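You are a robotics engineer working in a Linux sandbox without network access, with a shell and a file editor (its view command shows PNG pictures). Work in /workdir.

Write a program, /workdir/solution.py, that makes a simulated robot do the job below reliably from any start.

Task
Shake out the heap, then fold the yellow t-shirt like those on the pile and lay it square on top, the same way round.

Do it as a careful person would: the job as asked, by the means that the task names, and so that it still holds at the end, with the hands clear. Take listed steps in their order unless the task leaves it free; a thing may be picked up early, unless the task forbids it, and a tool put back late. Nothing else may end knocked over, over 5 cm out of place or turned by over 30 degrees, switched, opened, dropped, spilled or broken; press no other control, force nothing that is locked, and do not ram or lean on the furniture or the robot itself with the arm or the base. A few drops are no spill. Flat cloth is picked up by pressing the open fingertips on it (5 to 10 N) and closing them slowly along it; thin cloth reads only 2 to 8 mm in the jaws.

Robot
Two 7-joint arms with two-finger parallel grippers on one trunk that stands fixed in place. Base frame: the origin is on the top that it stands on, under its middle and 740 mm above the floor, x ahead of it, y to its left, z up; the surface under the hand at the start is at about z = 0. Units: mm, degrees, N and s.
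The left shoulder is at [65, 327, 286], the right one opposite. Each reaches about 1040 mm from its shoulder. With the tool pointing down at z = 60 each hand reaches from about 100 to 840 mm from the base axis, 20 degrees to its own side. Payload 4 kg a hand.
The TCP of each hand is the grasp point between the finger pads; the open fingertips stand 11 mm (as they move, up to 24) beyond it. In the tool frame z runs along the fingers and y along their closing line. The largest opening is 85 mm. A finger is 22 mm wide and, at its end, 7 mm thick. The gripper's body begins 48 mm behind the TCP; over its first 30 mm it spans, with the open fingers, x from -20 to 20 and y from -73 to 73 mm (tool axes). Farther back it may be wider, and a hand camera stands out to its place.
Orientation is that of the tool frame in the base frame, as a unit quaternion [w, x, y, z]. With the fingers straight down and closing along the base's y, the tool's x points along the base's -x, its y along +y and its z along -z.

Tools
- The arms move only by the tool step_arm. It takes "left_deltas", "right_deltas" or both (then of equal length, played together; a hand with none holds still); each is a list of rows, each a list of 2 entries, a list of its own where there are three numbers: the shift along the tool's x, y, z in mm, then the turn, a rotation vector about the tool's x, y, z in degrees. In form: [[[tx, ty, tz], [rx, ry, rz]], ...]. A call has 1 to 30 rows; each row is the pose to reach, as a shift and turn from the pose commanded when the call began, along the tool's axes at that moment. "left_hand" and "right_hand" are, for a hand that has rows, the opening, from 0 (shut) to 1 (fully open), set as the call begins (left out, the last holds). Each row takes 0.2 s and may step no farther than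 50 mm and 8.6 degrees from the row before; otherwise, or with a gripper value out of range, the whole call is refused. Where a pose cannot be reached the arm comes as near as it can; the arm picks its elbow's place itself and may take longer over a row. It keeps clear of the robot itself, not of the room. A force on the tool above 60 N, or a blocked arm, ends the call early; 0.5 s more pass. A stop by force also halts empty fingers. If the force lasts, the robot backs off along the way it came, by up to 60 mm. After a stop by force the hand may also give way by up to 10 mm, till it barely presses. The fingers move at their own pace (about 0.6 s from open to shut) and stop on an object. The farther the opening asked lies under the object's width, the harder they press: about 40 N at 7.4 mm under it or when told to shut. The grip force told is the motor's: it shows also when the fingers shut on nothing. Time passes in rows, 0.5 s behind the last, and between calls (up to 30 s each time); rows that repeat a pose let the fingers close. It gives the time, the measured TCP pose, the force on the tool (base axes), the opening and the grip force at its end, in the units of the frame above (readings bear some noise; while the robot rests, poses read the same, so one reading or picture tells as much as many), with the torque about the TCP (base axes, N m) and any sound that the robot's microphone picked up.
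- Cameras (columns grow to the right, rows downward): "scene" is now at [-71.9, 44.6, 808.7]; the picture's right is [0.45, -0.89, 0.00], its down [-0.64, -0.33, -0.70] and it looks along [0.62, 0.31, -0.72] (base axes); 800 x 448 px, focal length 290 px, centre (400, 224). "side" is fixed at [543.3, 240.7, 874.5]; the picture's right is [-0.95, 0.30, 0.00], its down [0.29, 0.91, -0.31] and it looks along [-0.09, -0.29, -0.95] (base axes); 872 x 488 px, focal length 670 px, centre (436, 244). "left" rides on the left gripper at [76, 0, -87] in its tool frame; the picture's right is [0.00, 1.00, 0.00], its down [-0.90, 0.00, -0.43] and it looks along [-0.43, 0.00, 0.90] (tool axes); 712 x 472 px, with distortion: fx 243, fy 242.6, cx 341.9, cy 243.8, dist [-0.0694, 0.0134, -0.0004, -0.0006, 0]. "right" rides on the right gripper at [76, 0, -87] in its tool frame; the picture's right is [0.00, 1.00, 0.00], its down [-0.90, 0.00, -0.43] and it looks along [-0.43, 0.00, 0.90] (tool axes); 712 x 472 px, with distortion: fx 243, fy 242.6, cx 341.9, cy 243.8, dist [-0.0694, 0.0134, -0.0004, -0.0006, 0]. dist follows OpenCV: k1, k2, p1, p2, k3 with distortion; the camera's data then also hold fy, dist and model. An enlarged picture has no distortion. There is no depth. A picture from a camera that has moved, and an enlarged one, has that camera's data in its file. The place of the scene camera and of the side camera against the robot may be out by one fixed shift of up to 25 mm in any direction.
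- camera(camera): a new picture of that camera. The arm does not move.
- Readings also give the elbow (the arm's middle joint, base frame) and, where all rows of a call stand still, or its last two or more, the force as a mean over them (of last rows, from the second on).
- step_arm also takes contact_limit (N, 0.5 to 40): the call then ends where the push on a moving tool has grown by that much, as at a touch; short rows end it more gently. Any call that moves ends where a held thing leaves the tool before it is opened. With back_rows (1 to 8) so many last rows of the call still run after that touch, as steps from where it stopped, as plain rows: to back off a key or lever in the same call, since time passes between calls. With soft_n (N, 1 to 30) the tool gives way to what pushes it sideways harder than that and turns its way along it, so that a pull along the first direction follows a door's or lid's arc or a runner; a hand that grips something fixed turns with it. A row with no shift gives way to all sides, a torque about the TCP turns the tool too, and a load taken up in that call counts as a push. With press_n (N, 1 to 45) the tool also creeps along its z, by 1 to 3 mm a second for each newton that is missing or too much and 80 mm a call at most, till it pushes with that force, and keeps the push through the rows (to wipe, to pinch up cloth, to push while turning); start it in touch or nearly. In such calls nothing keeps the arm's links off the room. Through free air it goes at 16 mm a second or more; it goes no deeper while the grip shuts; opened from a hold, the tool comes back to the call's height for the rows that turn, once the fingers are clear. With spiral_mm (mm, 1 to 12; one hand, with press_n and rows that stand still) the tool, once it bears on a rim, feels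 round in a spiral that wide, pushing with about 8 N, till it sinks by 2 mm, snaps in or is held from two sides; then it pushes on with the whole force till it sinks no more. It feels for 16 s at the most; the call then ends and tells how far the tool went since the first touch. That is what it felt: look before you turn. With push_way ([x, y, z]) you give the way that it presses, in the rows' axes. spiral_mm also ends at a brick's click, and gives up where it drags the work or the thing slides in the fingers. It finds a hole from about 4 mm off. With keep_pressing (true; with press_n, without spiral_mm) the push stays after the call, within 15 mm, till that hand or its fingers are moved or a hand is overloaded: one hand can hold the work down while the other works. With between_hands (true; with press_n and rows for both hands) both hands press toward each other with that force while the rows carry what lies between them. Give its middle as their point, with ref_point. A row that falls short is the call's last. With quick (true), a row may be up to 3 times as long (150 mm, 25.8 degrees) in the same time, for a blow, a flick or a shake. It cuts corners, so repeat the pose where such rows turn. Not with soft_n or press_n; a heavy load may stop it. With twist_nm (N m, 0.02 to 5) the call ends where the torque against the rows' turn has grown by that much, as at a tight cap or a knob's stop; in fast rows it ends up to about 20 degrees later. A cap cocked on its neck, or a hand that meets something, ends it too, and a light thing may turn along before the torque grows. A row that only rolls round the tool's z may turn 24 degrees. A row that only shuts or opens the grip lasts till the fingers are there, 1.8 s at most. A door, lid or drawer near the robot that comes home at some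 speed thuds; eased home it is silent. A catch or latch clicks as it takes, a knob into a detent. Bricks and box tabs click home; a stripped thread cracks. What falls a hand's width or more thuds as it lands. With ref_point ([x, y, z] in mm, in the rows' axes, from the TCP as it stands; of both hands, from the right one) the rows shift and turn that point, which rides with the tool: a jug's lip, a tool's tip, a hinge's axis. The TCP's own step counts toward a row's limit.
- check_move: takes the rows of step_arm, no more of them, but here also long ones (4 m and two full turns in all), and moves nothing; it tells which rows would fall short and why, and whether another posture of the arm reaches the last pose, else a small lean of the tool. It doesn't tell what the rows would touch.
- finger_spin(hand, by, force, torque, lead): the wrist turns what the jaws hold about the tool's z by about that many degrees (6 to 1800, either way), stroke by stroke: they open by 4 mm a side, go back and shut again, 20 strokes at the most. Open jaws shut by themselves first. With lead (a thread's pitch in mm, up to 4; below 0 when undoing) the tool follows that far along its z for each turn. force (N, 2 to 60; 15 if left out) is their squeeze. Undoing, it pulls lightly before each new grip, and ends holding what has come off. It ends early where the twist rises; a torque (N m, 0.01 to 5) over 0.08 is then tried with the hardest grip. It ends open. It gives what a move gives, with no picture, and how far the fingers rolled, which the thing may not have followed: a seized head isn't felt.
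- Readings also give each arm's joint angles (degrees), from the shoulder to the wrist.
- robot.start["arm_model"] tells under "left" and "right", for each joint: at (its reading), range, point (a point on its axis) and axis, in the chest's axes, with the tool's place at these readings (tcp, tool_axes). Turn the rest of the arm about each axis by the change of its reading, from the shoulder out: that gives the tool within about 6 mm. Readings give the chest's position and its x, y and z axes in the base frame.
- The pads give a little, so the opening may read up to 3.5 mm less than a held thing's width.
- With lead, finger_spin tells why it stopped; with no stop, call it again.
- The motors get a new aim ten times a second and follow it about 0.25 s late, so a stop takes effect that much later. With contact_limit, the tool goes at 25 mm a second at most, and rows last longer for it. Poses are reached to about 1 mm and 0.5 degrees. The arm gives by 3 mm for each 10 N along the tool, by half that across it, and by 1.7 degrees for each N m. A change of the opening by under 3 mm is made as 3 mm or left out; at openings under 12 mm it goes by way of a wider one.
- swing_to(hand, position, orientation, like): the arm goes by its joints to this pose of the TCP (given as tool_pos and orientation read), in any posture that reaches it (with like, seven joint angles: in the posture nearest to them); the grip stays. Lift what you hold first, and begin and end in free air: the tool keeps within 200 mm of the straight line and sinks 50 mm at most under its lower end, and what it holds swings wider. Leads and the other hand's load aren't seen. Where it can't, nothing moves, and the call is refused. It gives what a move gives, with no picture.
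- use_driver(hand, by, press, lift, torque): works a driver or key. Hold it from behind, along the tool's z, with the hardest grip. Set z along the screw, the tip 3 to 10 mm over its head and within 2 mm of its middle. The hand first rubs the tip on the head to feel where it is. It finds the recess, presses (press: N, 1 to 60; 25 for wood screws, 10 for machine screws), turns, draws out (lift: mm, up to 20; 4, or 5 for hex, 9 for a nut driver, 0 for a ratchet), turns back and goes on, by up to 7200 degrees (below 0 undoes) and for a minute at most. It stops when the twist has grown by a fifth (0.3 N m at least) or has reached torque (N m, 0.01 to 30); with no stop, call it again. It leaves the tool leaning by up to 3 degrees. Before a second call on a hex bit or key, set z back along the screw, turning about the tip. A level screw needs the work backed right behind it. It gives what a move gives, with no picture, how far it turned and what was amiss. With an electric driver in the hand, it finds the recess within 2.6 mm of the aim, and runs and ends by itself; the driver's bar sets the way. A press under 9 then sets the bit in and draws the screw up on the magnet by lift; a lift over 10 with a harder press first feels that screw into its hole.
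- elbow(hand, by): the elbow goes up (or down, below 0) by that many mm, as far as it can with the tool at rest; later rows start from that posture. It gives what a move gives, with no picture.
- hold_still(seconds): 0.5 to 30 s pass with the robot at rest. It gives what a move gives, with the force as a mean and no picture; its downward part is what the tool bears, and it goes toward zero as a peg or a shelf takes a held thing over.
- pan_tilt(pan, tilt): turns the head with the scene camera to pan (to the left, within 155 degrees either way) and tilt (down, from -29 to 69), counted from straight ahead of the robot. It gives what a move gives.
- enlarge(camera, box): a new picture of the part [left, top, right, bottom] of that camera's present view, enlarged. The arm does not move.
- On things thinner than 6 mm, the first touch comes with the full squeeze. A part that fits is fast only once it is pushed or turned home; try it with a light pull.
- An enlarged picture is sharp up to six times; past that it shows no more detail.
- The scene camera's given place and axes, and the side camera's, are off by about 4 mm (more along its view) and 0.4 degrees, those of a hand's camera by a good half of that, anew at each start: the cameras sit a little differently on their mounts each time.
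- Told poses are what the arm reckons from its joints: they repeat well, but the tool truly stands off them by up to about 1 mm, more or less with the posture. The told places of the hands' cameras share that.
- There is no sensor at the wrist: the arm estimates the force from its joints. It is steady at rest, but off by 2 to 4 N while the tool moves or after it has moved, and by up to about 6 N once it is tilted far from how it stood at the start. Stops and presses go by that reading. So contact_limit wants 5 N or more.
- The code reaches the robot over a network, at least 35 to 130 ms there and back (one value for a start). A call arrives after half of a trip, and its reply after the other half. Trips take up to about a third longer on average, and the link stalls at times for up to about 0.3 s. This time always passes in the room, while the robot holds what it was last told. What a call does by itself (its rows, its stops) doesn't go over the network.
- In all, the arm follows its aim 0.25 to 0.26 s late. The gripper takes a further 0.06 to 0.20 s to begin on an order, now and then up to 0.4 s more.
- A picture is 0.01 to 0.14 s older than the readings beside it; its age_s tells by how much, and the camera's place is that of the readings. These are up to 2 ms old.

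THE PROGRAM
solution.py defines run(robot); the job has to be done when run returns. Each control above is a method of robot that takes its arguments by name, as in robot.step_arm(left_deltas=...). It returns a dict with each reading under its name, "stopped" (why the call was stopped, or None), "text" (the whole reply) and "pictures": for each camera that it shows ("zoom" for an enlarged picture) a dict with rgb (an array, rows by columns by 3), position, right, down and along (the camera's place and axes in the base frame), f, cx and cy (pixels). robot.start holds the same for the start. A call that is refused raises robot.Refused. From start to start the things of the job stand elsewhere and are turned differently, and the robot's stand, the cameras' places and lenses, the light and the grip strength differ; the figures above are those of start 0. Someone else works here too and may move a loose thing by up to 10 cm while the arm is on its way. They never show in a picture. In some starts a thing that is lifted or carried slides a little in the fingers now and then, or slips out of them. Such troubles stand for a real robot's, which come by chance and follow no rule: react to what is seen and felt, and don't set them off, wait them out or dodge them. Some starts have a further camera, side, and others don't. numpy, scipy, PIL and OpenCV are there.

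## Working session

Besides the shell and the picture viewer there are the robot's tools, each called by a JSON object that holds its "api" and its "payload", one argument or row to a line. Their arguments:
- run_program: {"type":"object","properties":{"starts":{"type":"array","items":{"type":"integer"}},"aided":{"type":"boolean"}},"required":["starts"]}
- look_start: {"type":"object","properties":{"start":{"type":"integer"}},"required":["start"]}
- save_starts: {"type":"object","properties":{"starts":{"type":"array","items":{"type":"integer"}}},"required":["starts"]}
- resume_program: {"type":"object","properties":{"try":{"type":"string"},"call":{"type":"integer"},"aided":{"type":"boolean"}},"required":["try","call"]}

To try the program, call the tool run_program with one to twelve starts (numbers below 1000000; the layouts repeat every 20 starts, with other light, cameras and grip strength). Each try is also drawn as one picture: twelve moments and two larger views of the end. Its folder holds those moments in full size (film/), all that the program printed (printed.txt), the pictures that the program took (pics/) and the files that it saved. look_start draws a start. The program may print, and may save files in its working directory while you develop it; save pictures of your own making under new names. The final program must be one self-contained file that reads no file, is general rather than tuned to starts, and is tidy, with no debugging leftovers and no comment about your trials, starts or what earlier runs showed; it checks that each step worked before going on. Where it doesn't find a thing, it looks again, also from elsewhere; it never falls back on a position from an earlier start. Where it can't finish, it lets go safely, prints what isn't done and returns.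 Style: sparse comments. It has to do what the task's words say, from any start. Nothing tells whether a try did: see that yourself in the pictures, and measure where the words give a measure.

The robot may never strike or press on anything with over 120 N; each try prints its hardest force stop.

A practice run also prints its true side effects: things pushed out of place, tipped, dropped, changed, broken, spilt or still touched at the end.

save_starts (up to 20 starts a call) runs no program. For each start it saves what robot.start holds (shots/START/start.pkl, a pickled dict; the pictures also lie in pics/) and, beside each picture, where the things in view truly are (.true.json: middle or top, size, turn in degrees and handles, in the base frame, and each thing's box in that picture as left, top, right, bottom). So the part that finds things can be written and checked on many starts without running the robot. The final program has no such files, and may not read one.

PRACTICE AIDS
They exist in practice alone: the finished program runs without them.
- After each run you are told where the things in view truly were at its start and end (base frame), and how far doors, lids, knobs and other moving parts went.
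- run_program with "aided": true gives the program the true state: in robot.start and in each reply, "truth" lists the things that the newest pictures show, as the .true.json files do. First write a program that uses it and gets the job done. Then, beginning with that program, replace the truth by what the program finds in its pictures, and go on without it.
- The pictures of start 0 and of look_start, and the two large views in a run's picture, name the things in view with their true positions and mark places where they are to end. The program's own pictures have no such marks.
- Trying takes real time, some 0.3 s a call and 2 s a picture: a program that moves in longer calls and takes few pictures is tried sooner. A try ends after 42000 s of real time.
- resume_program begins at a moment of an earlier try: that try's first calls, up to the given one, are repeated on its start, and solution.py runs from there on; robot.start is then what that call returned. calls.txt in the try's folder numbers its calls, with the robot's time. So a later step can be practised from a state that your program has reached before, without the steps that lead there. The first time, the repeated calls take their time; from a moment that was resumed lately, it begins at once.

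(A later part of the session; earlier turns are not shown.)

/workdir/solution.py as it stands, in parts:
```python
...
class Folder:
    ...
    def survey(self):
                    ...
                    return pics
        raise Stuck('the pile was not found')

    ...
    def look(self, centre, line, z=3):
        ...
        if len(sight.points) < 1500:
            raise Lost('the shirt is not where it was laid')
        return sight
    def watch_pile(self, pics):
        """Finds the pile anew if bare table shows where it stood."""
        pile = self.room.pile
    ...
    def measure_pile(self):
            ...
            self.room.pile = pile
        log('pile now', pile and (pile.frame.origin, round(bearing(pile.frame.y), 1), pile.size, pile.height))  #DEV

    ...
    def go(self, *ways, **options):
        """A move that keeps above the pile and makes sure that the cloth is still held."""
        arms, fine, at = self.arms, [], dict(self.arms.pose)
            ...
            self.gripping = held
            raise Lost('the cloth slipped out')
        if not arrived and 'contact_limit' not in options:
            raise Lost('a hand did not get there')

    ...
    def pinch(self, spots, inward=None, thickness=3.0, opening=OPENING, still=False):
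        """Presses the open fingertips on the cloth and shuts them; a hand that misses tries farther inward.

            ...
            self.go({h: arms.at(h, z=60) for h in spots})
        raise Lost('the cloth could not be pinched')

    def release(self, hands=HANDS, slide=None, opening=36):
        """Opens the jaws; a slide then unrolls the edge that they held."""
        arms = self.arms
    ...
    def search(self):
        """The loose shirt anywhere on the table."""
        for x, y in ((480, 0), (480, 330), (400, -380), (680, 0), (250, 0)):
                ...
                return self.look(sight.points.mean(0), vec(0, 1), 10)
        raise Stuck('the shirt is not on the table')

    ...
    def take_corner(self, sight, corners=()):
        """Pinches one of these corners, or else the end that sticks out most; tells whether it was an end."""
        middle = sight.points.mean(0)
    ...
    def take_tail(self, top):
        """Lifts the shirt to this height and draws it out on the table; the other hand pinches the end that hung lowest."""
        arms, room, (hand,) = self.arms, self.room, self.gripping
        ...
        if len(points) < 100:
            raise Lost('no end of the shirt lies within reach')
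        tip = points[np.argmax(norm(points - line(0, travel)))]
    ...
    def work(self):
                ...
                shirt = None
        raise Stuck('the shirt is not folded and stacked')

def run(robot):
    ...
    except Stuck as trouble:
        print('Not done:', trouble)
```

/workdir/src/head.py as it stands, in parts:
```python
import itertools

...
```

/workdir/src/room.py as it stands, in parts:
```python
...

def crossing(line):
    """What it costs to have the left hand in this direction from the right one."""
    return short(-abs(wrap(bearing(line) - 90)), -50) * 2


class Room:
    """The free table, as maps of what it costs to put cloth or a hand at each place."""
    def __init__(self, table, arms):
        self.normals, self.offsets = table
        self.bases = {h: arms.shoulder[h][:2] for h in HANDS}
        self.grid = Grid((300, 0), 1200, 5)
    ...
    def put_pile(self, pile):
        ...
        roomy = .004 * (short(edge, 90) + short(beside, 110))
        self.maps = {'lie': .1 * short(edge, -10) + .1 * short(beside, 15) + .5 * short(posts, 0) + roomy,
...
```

View /workdir/v/a.png

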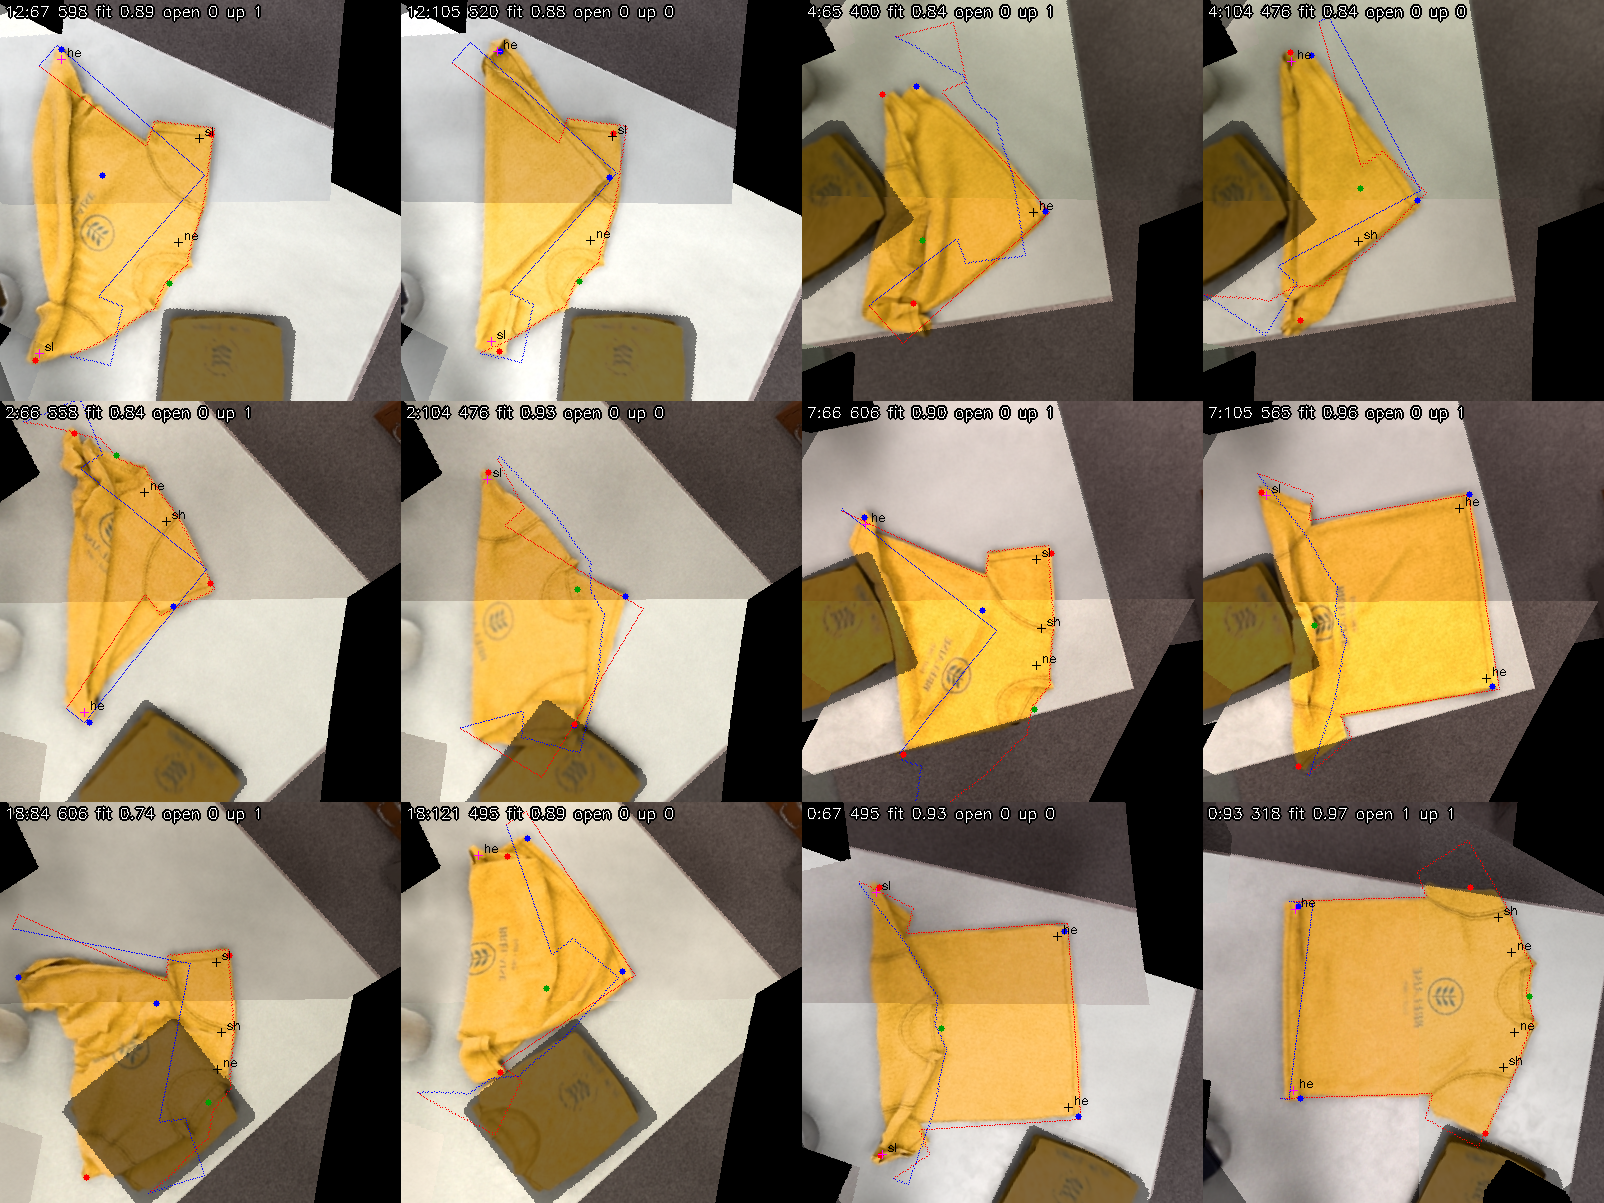

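View /workdir/v/plans.png

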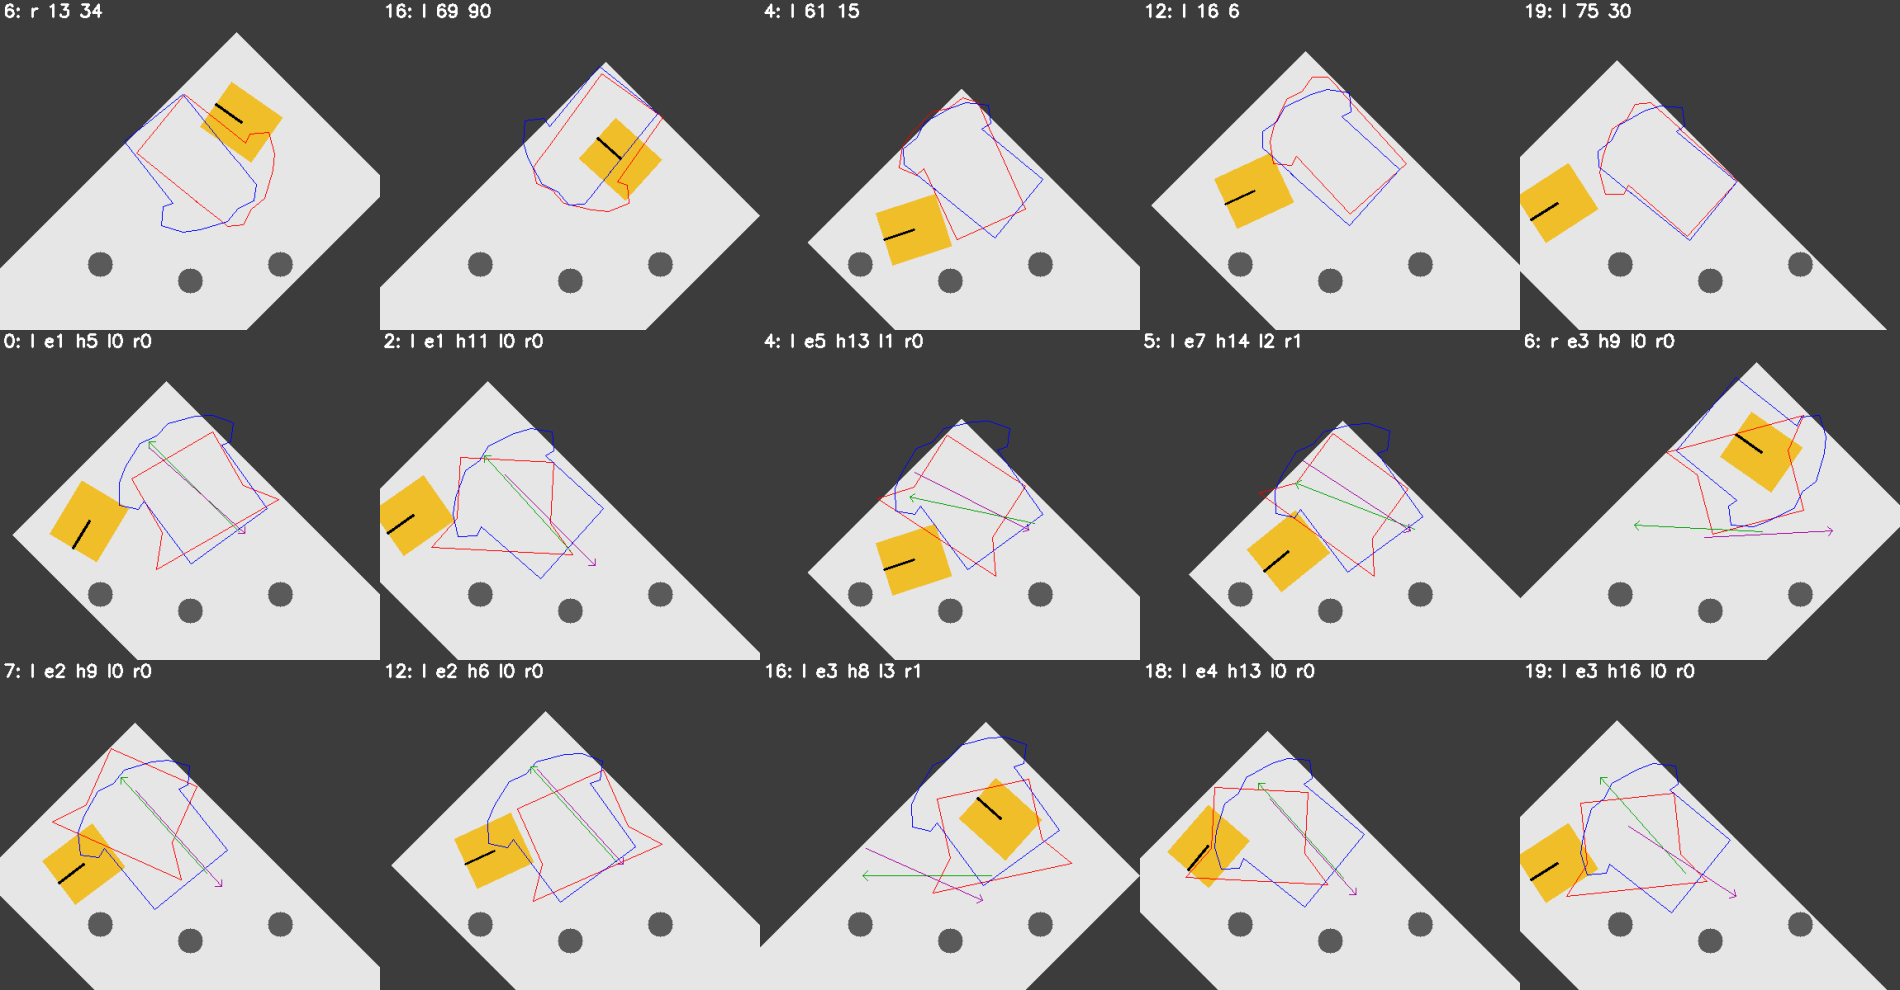

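```bash
cd /workdir && mkdir -p old/src_pre_job && cp src/*.py old/src_pre_job/ && python3 - <<'E'
import re
p='src/room.py'; s=open(p).read()
a=s.index('def crossing'); b=s.index('class Room')
s=s[:a]+'''def crossing(line):
    """What it costs to have the left hand this far from the right one."""
    return short(-abs(wrap(bearing(line) - 90)), -45 - norm(line) / 12) * 2


'''+s[b:]
a=s.index('    def place(self, needs'); b=s.index('    def floor')
s=s[:a]+'''    def place(self, needs, senses=(1, -1)):
        """The cheapest frame and its cost; needs(frame) gives the cost of its direction and a list of (map, place, weight)."""
        n, best = self.grid.n, (np.inf, None)
        for angle, sense in itertools.product(np.arange(0, 360, 5.0), senses):
            x, y = -sense * across(way(angle)), way(angle)
            total, spots = needs(Frame(vec(0, 0), x, y))
            if total > 30:
                continue
            for kind, spot, weight in spots:
                column, row = n + np.round(spot / self.grid.res).astype(int)
                total = total + weight * self.maps[kind][row - 110:row + 111:2, column - 70:column + 91:2]
            row, column = np.unravel_index(total.argmin(), total.shape)
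            if total.min() < best[0]:
                best = total.min(), Frame(self.grid.place((n - 70 + 2 * column, n - 110 + 2 * row)), x, y)
        return best

'''+s[b:]
s=s.replace("self.maps = {'lie': .1 * short(edge, -10) + .1 * short(beside, 15) + .5 * short(posts, 0) + roomy,","self.maps = {'lie': .15 * short(edge, 5) + .25 * short(beside, 20) + .5 * short(posts, 0) + roomy,")
s=s.replace("[self.pile.height + 20, -30]","[self.pile.height + 16, -30]")
open(p,'w').write(s)

p='src/shirt.py'; s=open(p).read()
s=s.replace('''WAIST = vec(138, MIDDLE), vec(-138, MIDDLE)
''','''WAIST = np.array([(140, MIDDLE + 1), (-140, MIDDLE + 1)])
''')
s=s.replace('''class Lost(Exception):
    pass
''','''Hold = collections.namedtuple('Hold', 'point place inward flat')


class Lost(Exception):
    pass
''').replace("SHEET = Grid((0, MIDDLE), 440, 3)\n\n\nHold","SHEET = Grid((0, MIDDLE), 440, 3)\n\nHold")
a=s.index('def hanging'); b=s.index('class Shirt')
s=s[:a]+'''def hanging(left, right):
    """The shirt's frame as it hangs from these two points: y toward the left hand, x down its longer flap."""
    middle, line = (left + right) / 2, unit(left - right)
    depths = (OUTLINE - middle) @ across(line)
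    return Frame(middle, across(line) * (1 if depths.max() > -depths.min() - 4 * np.sign(across(line)[1]) else -1), line)


def mirrored(hung, point):
    return hung.place(hung.local(point) * [-1, 1])


def single(hung, point):
    """Whether this point lies on the longer flap, clear of the other one."""
    return hung.local(point)[0] > 45 and FLAT.outside(mirrored(hung, point))[0] > 15


def doubled(hung):
    """The share of the shirt that is in the shorter flap."""
    return np.mean(hung.local(FLAT.core)[:, 0] < -15)


'''+s[b:]
s=s.replace('''        depths = self.hung.local(OUTLINE)[:, 0]
        if -depths.min() > depths.max():
            self.hung = Frame(self.hung.origin, -self.hung.x, self.hung.y)
''','')
a=s.index('    def mirrored(self'); 
s=s[:a]+'''    def edge_near(self, point, radius=50):
        return self.frame.place(FLAT.edge[norm(FLAT.edge - point) < radius])

    def face_up(self, if_covered):
        """Whether the longer flap lies face up."""
        on_flap = self.hung.local(PRINT)[0] > 0
        if self.sight.print_near(self.frame.place(PRINT if on_flap else mirrored(self.hung, PRINT))) is not None:
            return on_flap
        return if_covered and not single(self.hung, PRINT) if on_flap else True

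    def holds(self):
        """Where the shirt can be taken: parts that lie flat and clear, and the two ends that it was laid by."""
        found = []
        for point in [p * [side, 1] for p in HOLDS.values() for side in (1, -1)]:
            if single(self.hung, point) and self.sight.traced(self.edge_near(point)) > .55:
                found.append(Hold(point, self.frame.place(point), unit((vec(0, MIDDLE) - point) @ self.frame.axes), True))
        points = self.sight.points[self.lay.local(self.sight.points)[:, 0] < 70]
        for grip, sign in zip(self.grips, (1, -1)):
            point = min((HOLDS['hem'], HOLDS['sleeve']), key=lambda p: norm(p - np.abs(grip))) * [np.sign(grip[0]), 1]
            if norm(point - grip) < 60 and len(points):
                spot, inward, blunt = self.sight.end(points[np.argmax(points @ (sign * self.lay.y - .3 * self.lay.x))])
                if blunt < 8:
                    found.append(Hold(point, spot, inward, False))
        return found

    def waist_lies_clear(self):
        sight, core = self.sight, FLAT.core[self.hung.local(FLAT.core)[:, 0] > 45]
        bare = sight.read(sight.bare, self.frame.place(core))
        waist = (np.abs(core[:, 1] - MIDDLE + 40) < 90) & (np.abs(core[:, 0]) < BODY - 15)
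        seams = [self.edge_near(vec(side * BODY, MIDDLE - 80), 80) for side in (1, -1)]
        ends = max(sight.traced(self.edge_near(vec(0, y), 150)) for y in (0, 2 * MIDDLE))
        log('   waist', [bool(single(self.hung, w)) for w in WAIST], np.round([doubled(self.hung), bare.mean(), bare[waist].mean(), *map(sight.traced, seams), *map(sight.crossed, seams), ends], 2).tolist())  #DEV
        return (all(single(self.hung, w) for w in WAIST) and bare.mean() < .14 and bare[waist].mean() < .02 and ends > .5
                and max(map(sight.traced, seams)) > .6 and max(map(sight.crossed, seams)) < .35)
'''
open(p,'w').write(s)
p='src/head.py'; s=open(p).read(); s=s.replace('import itertools','import collections\nimport itertools'); open(p,'w').write(s)
E
cat > src/job.py <<'E'
# ---------------------------------------------------------------- the job

OPENING = 38.0  # of the jaws, for a pinch
PLEAT = OPENING / 2  # cloth that a pinch takes up on either side
SIDE_CREASE = 112.0  # from the shirt's middle line
ALONG_CREASE = 190.0, 20.0  # where the collar end's hand and the other one hold the halved shirt
# The hands' way over the pile that doubles both sides under: toward the held side, and above the pile's top.
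TUCK = (70, 385), (-130, 235), (-118, 185), (-20, 100), (58, 36), (88, 20)
# Parts of the shirt, and how much it matters that they lie on the free table.
PARTS = [(vec(side * x, y), weight) for side in (1, -1) for x, y, weight in (
    (0, 0, .5), (0, 120, .5), (0, 240, .5), (0, 460, .3), (176, 0, 1), (176, 120, 1), (176, 240, 1), (260, 350, .3), (150, 430, .4))]
PATIENCE = 700.0  # seconds
PATIENCE = 330.0  #DEV


class Stuck(Exception):
    pass


class Folder:
    def __init__(self, robot):
        self.arms = Arms(robot)
        self.room = None
        self.gripping = set()
        self.over_pile = False
        self.misfolds = 0

    # ---- looking

    def survey(self):
        arms = self.arms
        for hand in HANDS:
            arms.swing(hand, arms.plain(hand, arms.shoulder[hand][:2] + (270, 0), 420))
        arms.now = arms.robot.pan_tilt(pan=0, tilt=55)
        pics = [arms.picture('scene')]
        for x, y in ((330, 300), (640, 200), (400, 520), (450, 130)):
            arms.move({LEFT: arms.viewpoint(LEFT, vec(x, y), 450), RIGHT: arms.viewpoint(RIGHT, vec(x, -y), 450)}, step=100)
            pics += [arms.picture(hand) for hand in HANDS]
            if len(pics) >= 5:
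                self.room = Room(find_table(pics), arms)
                pile = find_pile(pics, self.room.inside)
                if pile is not None:
                    self.note_pile(pile)
                    return pics
        raise Stuck('the pile was not found')

    def note_pile(self, pile):
        self.room.put_pile(pile)
        self.plans = {}
        log('pile', pile.frame.origin, round(bearing(pile.frame.y)), pile.size, pile.height, 'table', self.room.offsets, bearing(self.room.normals[0]))  #DEV

    def view(self, centre, apart=130):
        self.arms.move({h: self.arms.viewpoint(h, centre + (0, apart * s)) for h, s in zip(HANDS, (1, -1))},
                       step=100, grip={h: 85 for h in HANDS})
        pics = [self.arms.picture(hand) for hand in HANDS]
        self.watch_pile(pics)
        return pics

    def look(self, centre, z=3):
        sight = Sight(self.view(centre), self.room, centre, z)
        dump(sight)  #DEV
        if len(sight.points) < 1500:
            raise Lost('the shirt is not where it was laid')
        return sight

    def search(self):
        """The loose shirt anywhere on the table."""
        for x, y in ((480, 0), (480, 330), (400, -380), (680, 0), (250, 0)):
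            sight = Sight(self.view(vec(x, y), 170), self.room, (x, y), 15, 560)
            if len(sight.points) > 1000:
                return self.look(sight.points.mean(0), 10)
        raise Stuck('the shirt is not on the table')

    def watch_pile(self, pics):
        """Finds the pile anew if bare table shows where it stood."""
        pile = self.room.pile
        grid = Grid(pile.frame.origin, 170, 4)
        top = pile.distance(grid.xy) < -12
        views = [look_down(pic, grid, pile.height) for pic in pics]
        bare = [(top & seen & ~solid(yellow(rgb), 1)).sum() / top.sum() for rgb, seen in views if seen[top].mean() > .6]
        if bare and min(bare) > .06:
            self.measure_pile()

    def view_pile(self):
        """Pictures from above two opposite edges of the pile."""
        arms, frame = self.arms, self.room.pile.frame
        near = min(HANDS, key=lambda h: norm(frame.origin - self.room.bases[h]))
        pics = []
        for aside in (-110, 110):
            target = frame.origin + aside * way(arms.heading(near, frame.origin) + 90)
            arms.move({near: arms.viewpoint(near, target, 340), OTHER[near]: self.rest(OTHER[near])}, step=100, grip={near: 85})
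            pics.append(arms.picture(near))
        return pics

    def measure_pile(self):
        old = self.room.pile
        pile = find_pile(self.view_pile(), self.room.inside, old)
        log('pile now', pile and (pile.frame.origin, round(bearing(pile.frame.y), 1), pile.size, pile.height))  #DEV
        if pile is not None and np.abs(pile.size - old.size).max() < 25:
            if norm(pile.frame.origin - old.frame.origin) > 20:
                self.note_pile(pile)
            self.room.pile = pile

    # ---- gripping

    def rest(self, hand):
        return self.arms.plain(hand, self.room.bases[hand] + way(30 if hand == LEFT else -30) * 300, 380)

    def go(self, *ways, **options):
        """A move that keeps above the pile and makes sure that the cloth is still held."""
        arms, fine, at = self.arms, [], dict(self.arms.pose)
        for goal in ways:
            path = [{h: at[h] + (p - at[h]) * k for h, p in goal.items()} for k in np.linspace(0, 1, 13)[1:]]
            low = [w for w in path if any(p[2] < self.room.floor(p[:2]) for p in w.values())]
            fine += [{h: pose(p, max(p[2], self.room.floor(p[:2])), p[3], p[4:]) for h, p in w.items()} for w in low[::2] + [goal]]
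            at.update(goal)
        arrived = arms.move(*fine, **options)
        held = {h for h in self.gripping if arms.width(h) > 1}
        if held != self.gripping:
            self.gripping = held
            raise Lost('the cloth slipped out')
        if not arrived and 'contact_limit' not in options:
            raise Lost('a hand did not get there')

    def wrist(self, hand, yaws, xy, turn=0.0, later=None):
        """Of these yaws, the one that leaves the wrist most room here and, turned, at a later place; and the room lacking."""
        now = self.arms.heading(hand, xy)
        then = now if later is None else self.arms.heading(hand, later)
        yaws = [now + wrap(yaw - now) + k for yaw in yaws for k in (0, -360, 360)]
        yaw = min(yaws, key=lambda y: max(abs(y - now) + 10, abs(y + turn - then)))
        return np.clip(yaw, now - WRIST_PLAY, now + WRIST_PLAY), max(abs(yaw - now), abs(yaw + turn - then), WRIST_PLAY) - WRIST_PLAY

    def stance(self, hand, xy, yaws, turn=0.0, later=None):
        """The pose for a pinch with both fingertips level."""
        heading, (yaw, _) = self.arms.heading(hand, xy), self.wrist(hand, yaws, xy, turn, later)
        for share in np.linspace(0, 1, 7):
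            p = pose(xy, 0, yaw + share * wrap(heading - yaw, 180))
            lean = self.arms.reaching_lean(hand, p, along=p[3], limit=14 + 36 * share)
            if lean is not None:
                return pose(xy, 0, p[3], lean)
        return pose(xy, 0, heading)

    def pinch(self, spots, inward, thickness=3.0, opening=OPENING):
        """Presses the open fingertips on the cloth and shuts them; a hand that misses tries farther inward."""
        arms = self.arms
        for _ in range(3):
            self.go({h: pose(p, max(85 + thickness, .6 * arms.pose[h][2]), p[3], p[4:]) for h, p in spots.items()},
                    step=100, grip={h: opening for h in spots})
            if min(self.room.pile.distance(p[:2]) for p in spots.values()) < 50:
                self.go({h: arms.at(h, z=max(self.room.pile.height + 25, thickness + 10)) for h in spots})
                self.go({h: arms.at(h, z=thickness + 1) for h in spots}, contact_limit=10)
            else:
                self.go({h: arms.at(h, z=thickness + 14) for h in spots}, {h: arms.at(h, z=thickness + 1) for h in spots})
            arms.move(*[{h: arms.at(h) for h in spots}] * 2, press_n=7)
            arms.move(*[{h: arms.at(h, z=arms.tip(h)[2]) for h in spots}] * 3, press_n=7, grip={h: 0 for h in spots})
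            arms.move({h: arms.at(h, z=arms.tip(h)[2] + 6) for h in spots})
            self.gripping |= {h for h in spots if arms.width(h) > 1}
            spots = {h: pose(p[:2] + inward[h] * 8, 0, p[3], p[4:]) for h, p in spots.items() if h not in self.gripping}
            if not spots:
                return
            self.go({h: arms.at(h, z=arms.pose[h][2] + 50) for h in spots})
        raise Lost('the cloth could not be pinched')

    def release(self, hands=HANDS, slide=0, opening=36, rise=3):
        """Opens the jaws; a slide then unrolls the edge that they held."""
        arms = self.arms
        self.gripping -= set(hands)
        arms.move(grip={h: opening for h in hands})
        slid = {h: arms.at(h, arms.pose[h][:2] + slide, arms.pose[h][2] + rise) for h in hands}
        self.go(slid, {h: pose(p, p[2] + 90, p[3], p[4:]) for h, p in slid.items()})

    def span(self):
        return norm(self.arms.pose[LEFT][:2] - self.arms.pose[RIGHT][:2])

    def line(self):
        return unit(self.arms.pose[LEFT][:2] - self.arms.pose[RIGHT][:2])

    def middle(self):
        return (self.arms.pose[LEFT][:2] + self.arms.pose[RIGHT][:2]) / 2

    def pair(self, centre, z, span, turn=0.0):
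        """Poses of both hands on a level line, turned with it from the present one."""
        line = way(bearing(self.line()) + turn)
        return {h: pose(centre + s * line * span / 2, z, self.arms.pose[h][3] + turn) for h, s in zip(HANDS, (1, -1))}

    def carry(self, centre, z, span, line):
        """Lifts what both hands hold, and takes it to this place and line."""
        start, first = self.middle(), self.span()
        turn = wrap(bearing(line) - 90) - wrap(bearing(self.line()) - 90)
        shares = zip((0, .2, .4, .6, .8, 1), (.35, .65, .85, 1, 1, 1))
        self.go(*[self.pair(start + (centre - start) * k, z * up, first + (span - first) * k, turn * k) for k, up in shares], step=70)

    # ---- from a heap to an open shirt

    def take_heap(self, xy):
        """Looks again from nearer, and takes the top of the heap."""
        arms, hand = self.arms, min(HANDS, key=lambda h: self.room.cost(('low', h), xy) + 3 * (h == LEFT))
        self.go({hand: arms.viewpoint(hand, xy, 330), OTHER[hand]: self.rest(OTHER[hand])}, step=100)
        pics = [arms.picture(hand)]
        self.watch_pile(pics)
        sight = Sight(pics, self.room, xy, 35, 300)
        if len(sight.points) < 1000:
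            raise Lost('the heap is not where it was')
        xy = sight.points.mean(0)
        self.go({hand: arms.plain(hand, xy, 170)}, step=100)
        for z in (62, 30):
            self.go({hand: arms.plain(hand, xy, z)}, grip={hand: 60})
            arms.move(grip={hand: 0})
            arms.move({hand: arms.at(hand, z=z + 40)})
            if arms.width(hand) > 1:
                self.gripping.add(hand)
                return
            arms.move(grip={hand: 60})
        raise Lost('the heap could not be taken')

    def take_corner(self, sight, corners=()):
        """Pinches one of these corners, or else the end that sticks out most; tells whether it was an end."""
        middle = sight.points.mean(0)
        ends = [(hold.place, hold.inward, -2.0) for hold in corners]
        ends += [sight.end(sight.points[np.argmax(sight.points @ way(a))]) for a in range(0, 360, 15)]
        options = [(self.room.cost(('pinch', h), spot) + blunt - norm(spot - middle) / 40, h, spot, inward)
                   for spot, inward, blunt in ends for h in HANDS]
        cost, hand, spot, inward = min(options, key=lambda o: o[0])
        if cost > 15:
            depth = ndi.distance_transform_edt(sight.cloth)[sight.cloth] * sight.grid.res
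            costs = {h: self.room.cost(('pinch', h), sight.points) + short(depth, 35) for h in HANDS}
            hand = min(HANDS, key=lambda h: costs[h].min())
            spot = sight.points[costs[hand].argmin()]
        self.go({OTHER[hand]: self.rest(OTHER[hand])}, step=100)
        self.pinch({hand: self.stance(hand, spot, bearing(inward) + vec(0, 180))}, {hand: inward}, thickness=8, opening=46)
        return cost <= 15

    def take_off_pile(self):
        arms, pile = self.arms, self.room.pile
        hand = min(HANDS, key=lambda h: self.room.cost(('low', h), pile.frame.origin))
        self.go({hand: arms.at(hand, z=max(arms.pose[hand][2], 300)), OTHER[hand]: self.rest(OTHER[hand])}, step=100)
        spot = self.stance(hand, pile.frame.origin, [arms.heading(hand, pile.frame.origin)])
        self.pinch({hand: spot}, {hand: pile.frame.x * 3}, thickness=pile.height + 20, opening=46)

    def take_tail(self, top):
        """Lifts the shirt to this height and draws it out on the table; the other hand pinches the end that hung lowest."""
        arms, room, (hand,) = self.arms, self.room, self.gripping
        free, low = OTHER[hand], top * .27
        travel = top - low + 20

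        def needs(line):
            spots = [(('high', hand), line(0, 0), 1), (('low', hand), line(0, travel), .5)]
            spots += [(('pinch', free), line(0, y), 1) for y in (50, 160)]
            spots += [('flat', line(x, y), .3) for x in (-110, 0, 110) for y in (30, travel / 3, travel * 2 / 3, travel)]
            return crossing(line.y * (travel - 150) * (1 if hand == LEFT else -1)), spots

        line = room.place(needs, [1])[1]
        yaws = bearing(line.y) + vec(0, 180)
        self.go({hand: arms.at(hand, z=max(arms.pose[hand][2], top * .45)), free: self.rest(free)},
                {hand: pose(line(0, 0), top, self.wrist(hand, yaws, line(0, 0), later=line(0, travel))[0])}, step=70, grip={free: 85})
        self.go({hand: arms.at(hand, line(0, travel), low)})
        self.go({free: arms.viewpoint(free, line(0, 70), 260)}, step=100)
        sight = Sight([arms.picture(free)], room, line(0, 100), 6, 300)
        dump(sight)  #DEV
        points = sight.points[line.local(sight.points)[:, 1] < travel - 120]
        if len(points) < 100:
            raise Lost('no end of the shirt lies within reach')
        spot, inward, _ = sight.end(points[np.argmax(norm(points - line(0, travel)))])
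        if room.cost(('pinch', free), spot) > 25:
            raise Lost('no end of the shirt lies within reach')
        self.pinch({free: self.stance(free, spot, yaws)}, {free: inward}, thickness=5, opening=46)

    def stretch(self, z):
        """Draws the held edge taut; gives the span at which it hangs straight."""
        self.go(self.pair(self.middle(), z, 590), step=25, contact_limit=6)
        return min(self.span() - 14 - .25 * max(self.span() - 430, 0), 530)

    def shake(self, z, span, size):
        centre, flick = self.middle(), across(self.line()) * size
        up, down = self.pair(centre + flick, z + 1.2 * size, span - 10), self.pair(centre - flick, z - size / 3, span - 10)
        self.go(up, down, down, up, up, down, down, up, up, self.pair(centre, z, span), step=140)

    def spread(self, lay, depth, span=None, shake=45):
        """Shakes the held shirt out and draws it down along the frame's -x, so that it trails flat; gives the span."""
        z = depth + 45
        self.carry(lay(depth * .6, 0), z, span or self.span() - 20, lay.y)
        if span is None:
            self.shake(z, self.stretch(z), shake)
            span = self.stretch(z)
        elif shake:
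            self.shake(z, span, shake)
        log('span', round(span))  #DEV
        self.go(self.pair(lay(depth + 50, 0), depth + 10, span), step=70)
        slack = span - max(span - 400, 0) / 7
        self.go(self.pair(lay(25, 0), 22, slack), self.pair(lay(0, 0), 10, slack))
        self.release(slide=-lay.x * 42)
        return span

    def spread_by_ends(self):
        def needs(lay):
            spots = [('lie', lay(x, y), 1) for x, y in ((0, -250), (0, -125), (0, 0), (0, 125), (0, 250), (150, -170), (150, 0), (150, 170), (310, 0))]
            for hand, s in zip(HANDS, (1, -1)):
                spots += [(('low', hand), lay(-10, s * 255), 1), (('high', hand), lay(400, s * 255), 1), (('pinch', hand), lay(280, s * 120), .5),
                          (('pinch', hand), lay(0, s * 245), .15), ('lie', lay(330, s * 165), .5)]
            return crossing(lay.y * 400), spots

        cost, lay = self.room.place(needs)
        log('plan ends', round(cost, 1), lay.origin, round(bearing(lay.x)), lay.sense)  #DEV
        span = self.spread(lay, 350)
        return Shirt(self.look(lay(160, 0)), lay, span)

    def plan(self, left, right, sense, then):
        """Where to lay the shirt by these two points, so that one of the pairs in then can be taken next; and the cost."""
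        key = str((left, right, sense, then))
        hung, span = hanging(left, right), norm(left - right)
        depth = hung.local(OUTLINE)[:, 0].max()

        def needs(lay):
            def place(point):
                x, y = hung.local(point)
                return lay(abs(x) - PLEAT, y)

            pair = min(([place(p) for p in points] for points in then), key=lambda p: crossing(p[0] - p[1]))
            spots = [('lie', place(point), weight) for point, weight in PARTS]
            for hand, s, spot in zip(HANDS, (1, -1), pair):
                spots += [(('low', hand), lay(-15, s * span / 2), 1), (('high', hand), lay(depth + 50, s * span / 2), 1), (('pinch', hand), spot, 1)]
            return crossing(lay.y * span * .8) + crossing(pair[0] - pair[1]), spots

        if key not in self.plans:
            self.plans[key] = self.room.place(needs, [sense])
        return self.plans[key]

    def reach_cost(self, left, right):
        return self.room.cost(('pinch', LEFT), left) + self.room.cost(('pinch', RIGHT), right) + crossing(left - right)

    def take_pair(self, left, right, lay):
        """Pinches two holds, with the jaws across the line between them."""
        line, half = bearing(left.place - right.place), norm(left.point - right.point) / 2
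        turn = wrap(bearing(lay.y) - 90) - wrap(line - 90)
        holds = {LEFT: left, RIGHT: right}
        spots = {h: self.stance(h, holds[h].place, line + vec(0, 180), turn, lay(0, s * half)) for h, s in zip(HANDS, (1, -1))}
        self.pinch(spots, {h: holds[h].inward for h in HANDS}, *((3, OPENING) if left.flat and right.flat else (5, 44)))

    def best_pair(self, shirt, face_up):
        """The two holds by which the shirt is best laid again, the frame for that, and whether it will lie face up."""
        options = []
        for left, right in itertools.permutations(shirt.holds(), 2):
            hung = hanging(left.point, right.point)
            cost = self.reach_cost(left.place, right.place) + 15 * doubled(hung) + 2 * (2 - left.flat - right.flat) + 12 * abs(hung.y[1])
            if norm(left.point - right.point) < 260 or not all(single(hung, w) for w in WAIST) or cost > 45:
                continue
            far = max(HOLDS['hem'], HOLDS['shoulder'], key=lambda p: hung.local(p * [0, 1])[0])
            for up, (a, b) in ((True, WAIST), (False, (far, far * [-1, 1]))):
                sense = hung.sense * shirt.frame.sense * (1 if up == face_up else -1)
                more, lay = self.plan(left.point, right.point, sense, [(a, b), (b, a)])
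                options.append((cost + more + (0 if up else 12), left, right, lay, up))
        options.sort(key=lambda o: o[0])
        log('   pairs', [(round(o[0], 1), o[1].point, o[2].point, o[4]) for o in options[:5]])  #DEV
        return options[0][1:] if options and options[0][0] < 90 else None

    # ---- folding

    def collar_hand(self):
        return LEFT if self.room.pile.frame.y[1] > 0 else RIGHT

    def crease(self, frame, side, x, shift=0.0):
        """Both hands' places on a line along the frame's y, x to this side of its middle."""
        top = self.collar_hand()
        return {h: frame(0, y + shift) + across(frame.y) * side * x for h, y in zip((top, OTHER[top]), ALONG_CREASE)}

    def tuck_cost(self, side):
        ends = [self.crease(self.room.pile.frame, side, x, -MIDDLE / 2) for x in (TUCK[1][0], TUCK[-1][0] + 20)]
        return sum(.2 * self.room.cost(('high', h), ends[0][h]) + .3 * self.room.cost(('low', h), ends[1][h]) for h in HANDS) + 3 * (across(self.room.pile.frame.y)[0] * side > 0)

    def halve(self, shirt):
        """Takes the shirt up by its waist and lays it with the collar half on top; None if the hands cannot."""
        frame = shirt.frame
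        left, right = sorted(WAIST, key=lambda w: -frame.place(w)[1])
        level = Frame(vec(0, MIDDLE), vec(frame.sense, 0), vec(0, 1))
        plans = []
        for side in (1, -1):
            spots = self.crease(level, side * frame.sense, SIDE_CREASE)
            cost, lay = self.plan(left, right, hanging(left, right).sense * frame.sense, [(spots[LEFT], spots[RIGHT])])
            plans.append((cost + self.tuck_cost(side), lay))
        lay = min(plans, key=lambda plan: plan[0])[1]
        log('   halve', round(self.reach_cost(frame.place(left), frame.place(right)), 1), [round(c, 1) for c, _ in plans])  #DEV
        if lay is None or self.reach_cost(frame.place(left), frame.place(right)) > 14:
            return None
        self.take_pair(*[Hold(w, frame.place(w), -np.sign(w[0]) * frame.x, True) for w in (left, right)], lay)
        self.spread(lay, MIDDLE + 3, self.span(), shake=25 * (doubled(shirt.hung) > .05))
        return lay

    def halved(self, sight, lay):
        """The halved shirt's frame, with y from the crease to the collar, and its length; None unless it lies neatly."""
        frame = HALVED.match(sight.rim[::3], Frame(lay(-PLEAT, 0), -across(lay.x), lay.x))
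        local, edge, mark = frame.local(sight.points), frame.place(HALVED.edge), sight.print_near(frame.place(PRINT - (0, MIDDLE)))
        body = local[np.abs(local[:, 0]) < SIDE_CREASE]
        if mark is None or len(body) < 1000:
            return None
        first, last = np.percentile(body[:, 1], [.3, 99.7])
        astray = np.percentile(np.abs(HALVED.outside(frame.local(sight.rim))), [50, 80, 95])
        log('   halved', frame.origin, round(bearing(frame.y)), 'astray', astray, 'ends', round(first), round(last), 'mark', frame.local(mark), np.round([sight.traced(edge), sight.crossed(edge)], 2).tolist())  #DEV
        if sight.traced(edge) < .5 or sight.crossed(edge) > .25 or abs(frame.local(mark)[0]) > 15 or abs(last - first - MIDDLE - 5) > 18:
            return None
        return Frame(frame(0, first), frame.x, frame.y), last - first

    def stack(self, frame, length):
        """Takes both layers at one side's crease, and doubles both sides under as it lays the shirt on the pile."""
        arms, pile = self.arms, self.room.pile
        turn = wrap(bearing(pile.frame.y) - bearing(frame.y))
        options = []
        for side, facing in itertools.product((1, -1), (0, 180)):
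            starts = self.crease(frame, side, SIDE_CREASE)
            path = [(self.crease(pile.frame, side, x, -length / 2 - 1), pile.height + z) for x, z in TUCK]
            yaws, ends = [bearing(frame.y) + facing], path[-1][0]
            cost = self.reach_cost(starts[LEFT], starts[RIGHT]) + self.tuck_cost(side)
            cost += sum((self.wrist(h, yaws, starts[h], turn, ends[h])[1] / 8) ** 2 for h in HANDS)
            spots = {h: self.stance(h, starts[h], yaws, turn, ends[h]) for h in HANDS}
            options.append((cost, side, spots, [{h: pose(at[h], z, spots[h][3] + turn) for h in HANDS} for at, z in path]))
        options.sort(key=lambda o: o[0])
        log('   stack', [(round(o[0], 1), o[1], round(o[2][LEFT][3])) for o in options])  #DEV
        for cost, side, spots, tuck in options:
            down, up = ({h: pose(p, z, p[3], p[4:]) for h, p in spots.items()} for z in (15, 400))
            if cost < 60 and arms.can(down, up, *tuck):
                break
        else:
            raise Lost('the hands cannot take the shirt to the pile')
        top = self.collar_hand()
        self.pinch(spots, {top: -frame.y, OTHER[top]: frame.y}, thickness=6)
        self.go(self.pair(self.middle() - across(frame.y) * side * 50, 250, self.span()), step=70)
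        start, z = self.middle(), tuck[0][LEFT][2]
        goal = (tuck[0][LEFT][:2] + tuck[0][RIGHT][:2]) / 2
        self.over_pile = True
        self.go(*[self.pair(start + (goal - start) * k, z + 5, self.span(), turn * k) for k in np.linspace(0, 1, 6)], *[tuck[0]] * 4, step=70)
        self.go(tuck[1], step=40)
        self.go(*tuck[2:], step=35)
        self.release(slide=across(pile.frame.y) * side * 30, opening=28, rise=1)

    def check_stack(self):
        pile = self.room.pile
        pics = self.view_pile()
        stack = find_pile(pics, self.room.inside, Pile(*pile.frame.origin, bearing(pile.frame.y), *pile.size, pile.height + 20))
        log('stack', stack and (pile.frame.local(stack.frame.origin), round(wrap(bearing(stack.frame.y) - bearing(pile.frame.y)), 1), stack.size, stack.height))  #DEV

    # ---- the whole job

    def shake_out(self, sight=None, corners=()):
        """Gets two far ends of the shirt into the hands, from whatever state, and lays it out by them."""
        at_end = False
        if len(self.gripping) == 2:
            self.release([LEFT])
        if not self.gripping:
            at_end = self.take_corner(sight or self.search(), corners)
        if not at_end:
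            (hand,) = self.gripping
            self.take_tail(400)
            self.release([hand])
        self.take_tail(620)
        return self.spread_by_ends()

    def advance(self, shirt, face_up):
        """One more step from the way the shirt lies; gives the way it lies then, or None once it is on the pile."""
        log('shirt fit', round(shirt.fit, 2), shirt.grips, 'up', face_up, [(h.point, h.flat) for h in shirt.holds()])  #DEV
        if shirt.fit > .8 and shirt.waist_lies_clear() and face_up and (doubled(shirt.hung) < .05 or not self.misfolds):
            lay = self.halve(shirt)
            if lay is not None:
                self.measure_pile()
                sight = self.look(lay(100, 0), 6)
                neat = self.halved(sight, lay)
                if neat is not None:
                    return self.stack(*neat)
                self.misfolds += 1
                shirt = Shirt(sight, lay, 2 * WAIST[0, 0] + 30)
                return shirt, shirt.face_up(False)
        choice = self.best_pair(shirt, face_up) if shirt.fit > .8 else None
        if choice is None:
            shirt = self.shake_out(shirt.sight, [h for h in shirt.holds() if h.flat and norm(h.point - (0, 330)) > 220 and shirt.fit > .8])
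            return shirt, shirt.face_up(False)
        left, right, lay, up = choice
        depth = hanging(left.point, right.point).local(OUTLINE)[:, 0].max()
        self.take_pair(left, right, lay)
        span = self.spread(lay, depth, self.span() if left.flat and right.flat else None)
        shirt = Shirt(self.look(lay(depth / 2, 0)), lay, span)
        return shirt, shirt.face_up(up and not face_up)

    def work(self):
        heap = Sight(self.survey()[1:], self.room, (450, 0), 35, 700).points
        while self.arms.now['time'] < PATIENCE:
            try:
                if len(heap) > 1000:
                    heap, centre = [], heap.mean(0)
                    self.take_heap(centre)
                if self.over_pile and not self.gripping:
                    self.over_pile = False
                    self.take_off_pile()
                self.over_pile = False
                shirt = self.shake_out()
                state = shirt, shirt.face_up(False)
                while state is not None and self.arms.now['time'] < PATIENCE:
                    state = self.advance(*state)
                if state is None:
                    return self.check_stack()
            except (Lost, self.arms.robot.Refused) as trouble:
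                log('LOST', trouble)  #DEV
        raise Stuck('the shirt is not folded and stacked')


def run(robot):
    robot = Logged(robot)  #DEV
    folder = Folder(robot)
    try:
        folder.work()
    except Stuck as trouble:
        print('Not done:', trouble)
    folder.go({h: folder.rest(h) for h in HANDS}, step=100)
E
./build.sh
cat > tools/plans.py <<'E'
import sys,time,numpy as np,cv2; sys.path[:0]=['/workdir','/workdir/tools']
import solution as S
from lays import room,R
from sheet import sheet
import os; os.chdir('/tmp'); S.log=lambda *a:None
class Stop(Exception): pass
ims=[]; H=S.HOLDS; M=np.array([-1,1]); k=.27
for i in map(int,sys.argv[2:] or range(20)):
  F=S.Folder(R); F.room=room(i); F.note_pile(F.room.pile); P=F.room.pile
  px=lambda p:np.round(np.c_[170-np.atleast_2d(p)[:,1]*k,260-np.atleast_2d(p)[:,0]*k]).astype(np.int32)
  g=np.stack(np.meshgrid(np.arange(340),np.arange(280)),-1); xy=np.dstack([(260-g[...,1])/k,(170-g[...,0])/k]); row=[]
  for mode in sys.argv[1]:
    im=np.full((280,340,3),60,np.uint8); im[F.room.inside(xy)>0]=230; im[P.distance(xy)<0]=(40,190,240)
    cv2.line(im,*map(tuple,px([P.frame(0,0),P.frame(0,115)])),(0,0,0),2)
    for b in(*F.room.bases.values(),(0,0)): cv2.circle(im,tuple(px(b)[0]),12,(90,90,90),-1)
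    txt=mode; W=S.WAIST; then=[(W[0],W[1]),(W[1],W[0])]
    def draw(l,r,c,f,col):
        global txt
        txt+=f' {c:.0f}'
        if f:
            o=S.hanging(l,r).local(S.OUTLINE); o[:,0]=abs(o[:,0])-19; cv2.polylines(im,[px(f.place(o))],True,col,1)
            for s,cc in((1,(0,160,0)),(-1,(160,0,160))): cv2.circle(im,tuple(px(f(0,s*S.norm(l-r)/2))[0]),3,cc,-1)
    if mode=='e':
        place=F.room.place; got=[]
        def spy(*a,**k): r=place(*a,**k); got.append(r); raise Stop
        F.room.place=spy
        try: F.spread_by_ends()
        except Stop: draw(H['sleeve'],H['sleeve']*M,*got[-1],(0,0,255))
        for h,col in(('left',(0,160,0)),('right',(160,0,160))):
            F.gripping={h}
            try: F.take_tail(620)
            except Stop: c,f=got[-1]; txt+=f' {h[0]}{c:.0f}'; cv2.arrowedLine(im,*map(tuple,px([f(0,0),f(0,470)])),col,1,tipLength=.05)
        del F.room.place
    elif mode=='w':
      for sense,col in((1,(0,0,255)),(-1,(255,0,0))):
        l,r=W; fs=sense*S.hanging(l,r).sense; best=[]
        for side in(1,-1):
            sp=F.crease(S.Frame(S.vec(0,S.MIDDLE),S.vec(1,0),S.vec(0,1)),side*fs,S.SIDE_CREASE); c,f=F.plan(l,r,sense,[(sp['left'],sp['right'])]); best.append((c+F.tuck_cost(side),c,f,side))
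        _,c,f,side=min(best,key=lambda b:b[0]); draw(l,r,c,f,col); txt+='+-'[side<0]
      txt+=f' t{F.tuck_cost(1):.0f},{F.tuck_cost(-1):.0f}'
    else:
        l,r={'s':(H['sleeve'],H['sleeve']*M),'h':(H['hem'],H['hem']*M),'o':(H['shoulder'],H['shoulder']*M),'d':(H['hem'],H['sleeve']),'D':(H['sleeve'],H['hem'])}[mode]
        for sense,col in((1,(0,0,255)),(-1,(255,0,0))): draw(l,r,*F.plan(l,r,sense,then),col)
    cv2.putText(im,f'{i}: '+txt,(4,18),0,.55,(255,255,255),2); ims.append(im); row.append(txt)
  print(i,row)
cv2.imwrite('/workdir/v/plans.png',sheet(ims[:30],5,340))
E
time python3 tools/plans.py eshwd 0 4 16 7 18 19; python3 - <<'E'
import subprocess,shutil
shutil.copy('/workdir/v/plans.png','/workdir/v/p1.png')
print(subprocess.run('python3 tools/plans.py eshwdDo',shell=True,capture_output=True,text=True,cwd='/workdir').stdout)
E
```

```text
0 ['e 1 l0 r0', 's 1 1', 'h 1 3', 'w 0+ 0+ t4,7', 'd 3 7']
4 ['e 7 l1 r0', 's 5 10', 'h 8 29', 'w 6+ 0+ t30,37', 'd 15 27']
16 ['e 11 l3 r1', 's 16 17', 'h 14 21', 'w 2- 15+ t0,3', 'd 6 25']
7 ['e 2 l0 r0', 's 2 9', 'h 8 10', 'w 2+ 0+ t16,19', 'd 9 25']
18 ['e 8 l0 r0', 's 7 10', 'h 12 21', 'w 3+ 1+ t3,8', 'd 14 27']
19 ['e 3 l0 r0', 's 3 5', 'h 11 18', 'w 7+ 1+ t7,13', 'd 12 30']
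0 ['e 1 l0 r0', 's 1 1', 'h 1 3', 'w 0+ 0+ t4,7', 'd 3 7', 'D 3 5', 'o 1 1']
1 ['e 3 l0 r0', 's 2 3', 'h 3 3', 'w 0+ 0+ t3,7', 'd 4 12', 'D 4 14', 'o 1 2']
2 ['e 1 l0 r0', 's 1 2', 'h 4 10', 'w 3+ 0+ t7,14', 'd 9 21', 'D 6 21', 'o 6 7']
3 ['e 2 l0 r0', 's 3 12', 'h 9 13', 'w 3+ 1+ t10,13', 'd 12 30', 'D 9 24', 'o 6 8']
4 ['e 7 l1 r0', 's 5 10', 'h 8 29', 'w 6+ 0+ t30,37', 'd 15 27', 'D 12 26', 'o 8 14']
5 ['e 10 l2 r1', 's 6 11', 'h 12 30', 'w 8+ 0+ t7,12', 'd 19 34', 'D 14 26', 'o 10 16']
6 ['e 3 l0 r0', 's 7 8', 'h 4 18', 'w 1+ 2+ t1,5', 'd 6 18', 'D 7 19', 'o 8 7']
7 ['e 2 l0 r0', 's 2 9', 'h 8 10', 'w 2+ 0+ t16,19', 'd 9 25', 'D 9 19', 'o 4 8']
8 ['e 4 l1 r0', 's 4 9', 'h 10 26', 'w 3+ 0+ t7,11', 'd 8 26', 'D 10 21', 'o 8 12']
9 ['e 3 l0 r0', 's 3 4', 'h 7 11', 'w 3+ 1+ t5,10', 'd 10 23', 'D 9 25', 'o 7 8']
10 ['e 3 l0 r0', 's 2 4', 'h 4 6', 'w 1+ 0+ t1,4', 'd 6 14', 'D 6 14', 'o 2 4']
11 ['e 1 l0 r0', 's 1 5', 'h 5 7', 'w 1+ 0+ t5,7', 'd 6 20', 'D 6 18', 'o 3 4']
12 ['e 1 l0 r0', 's 2 3', 'h 4 8', 'w 1+ 0+ t3,6', 'd 8 10', 'D 7 11', 'o 3 5']
13 ['e 2 l0 r0', 's 1 7', 'h 6 9', 'w 1+ 0+ t4,7', 'd 7 21', 'D 8 17', 'o 3 4']
14 ['e 10 l2 r0', 's 6 10', 'h 14 29', 'w 8+ 0+ t11,16', 'd 17 35', 'D 14 27', 'o 10 15']
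15 ['e 1 l0 r0', 's 1 3', 'h 2 5', 'w 1+ 0+ t10,11', 'd 5 8', 'D 4 8', 'o 2 3']
16 ['e 11 l3 r1', 's 16 17', 'h 14 21', 'w 2- 15+ t0,3', 'd 6 25', 'D 17 32', 'o 18 19']
17 ['e 7 l2 r0', 's 6 10', 'h 15 30', 'w 7+ 0+ t4,10', 'd 16 35', 'D 17 26', 'o 10 14']
18 ['e 8 l0 r0', 's 7 10', 'h 12 21', 'w 3+ 1+ t3,8', 'd 14 27', 'D 13 28', 'o 9 12']
19 ['e 3 l0 r0', 's 3 5', 'h 11 18', 'w 7+ 1+ t7,13', 'd 12 30', 'D 14 29', 'o 9 13']

real	0m2.974s
user	0m2.:00s
sys	0m0.084s
```

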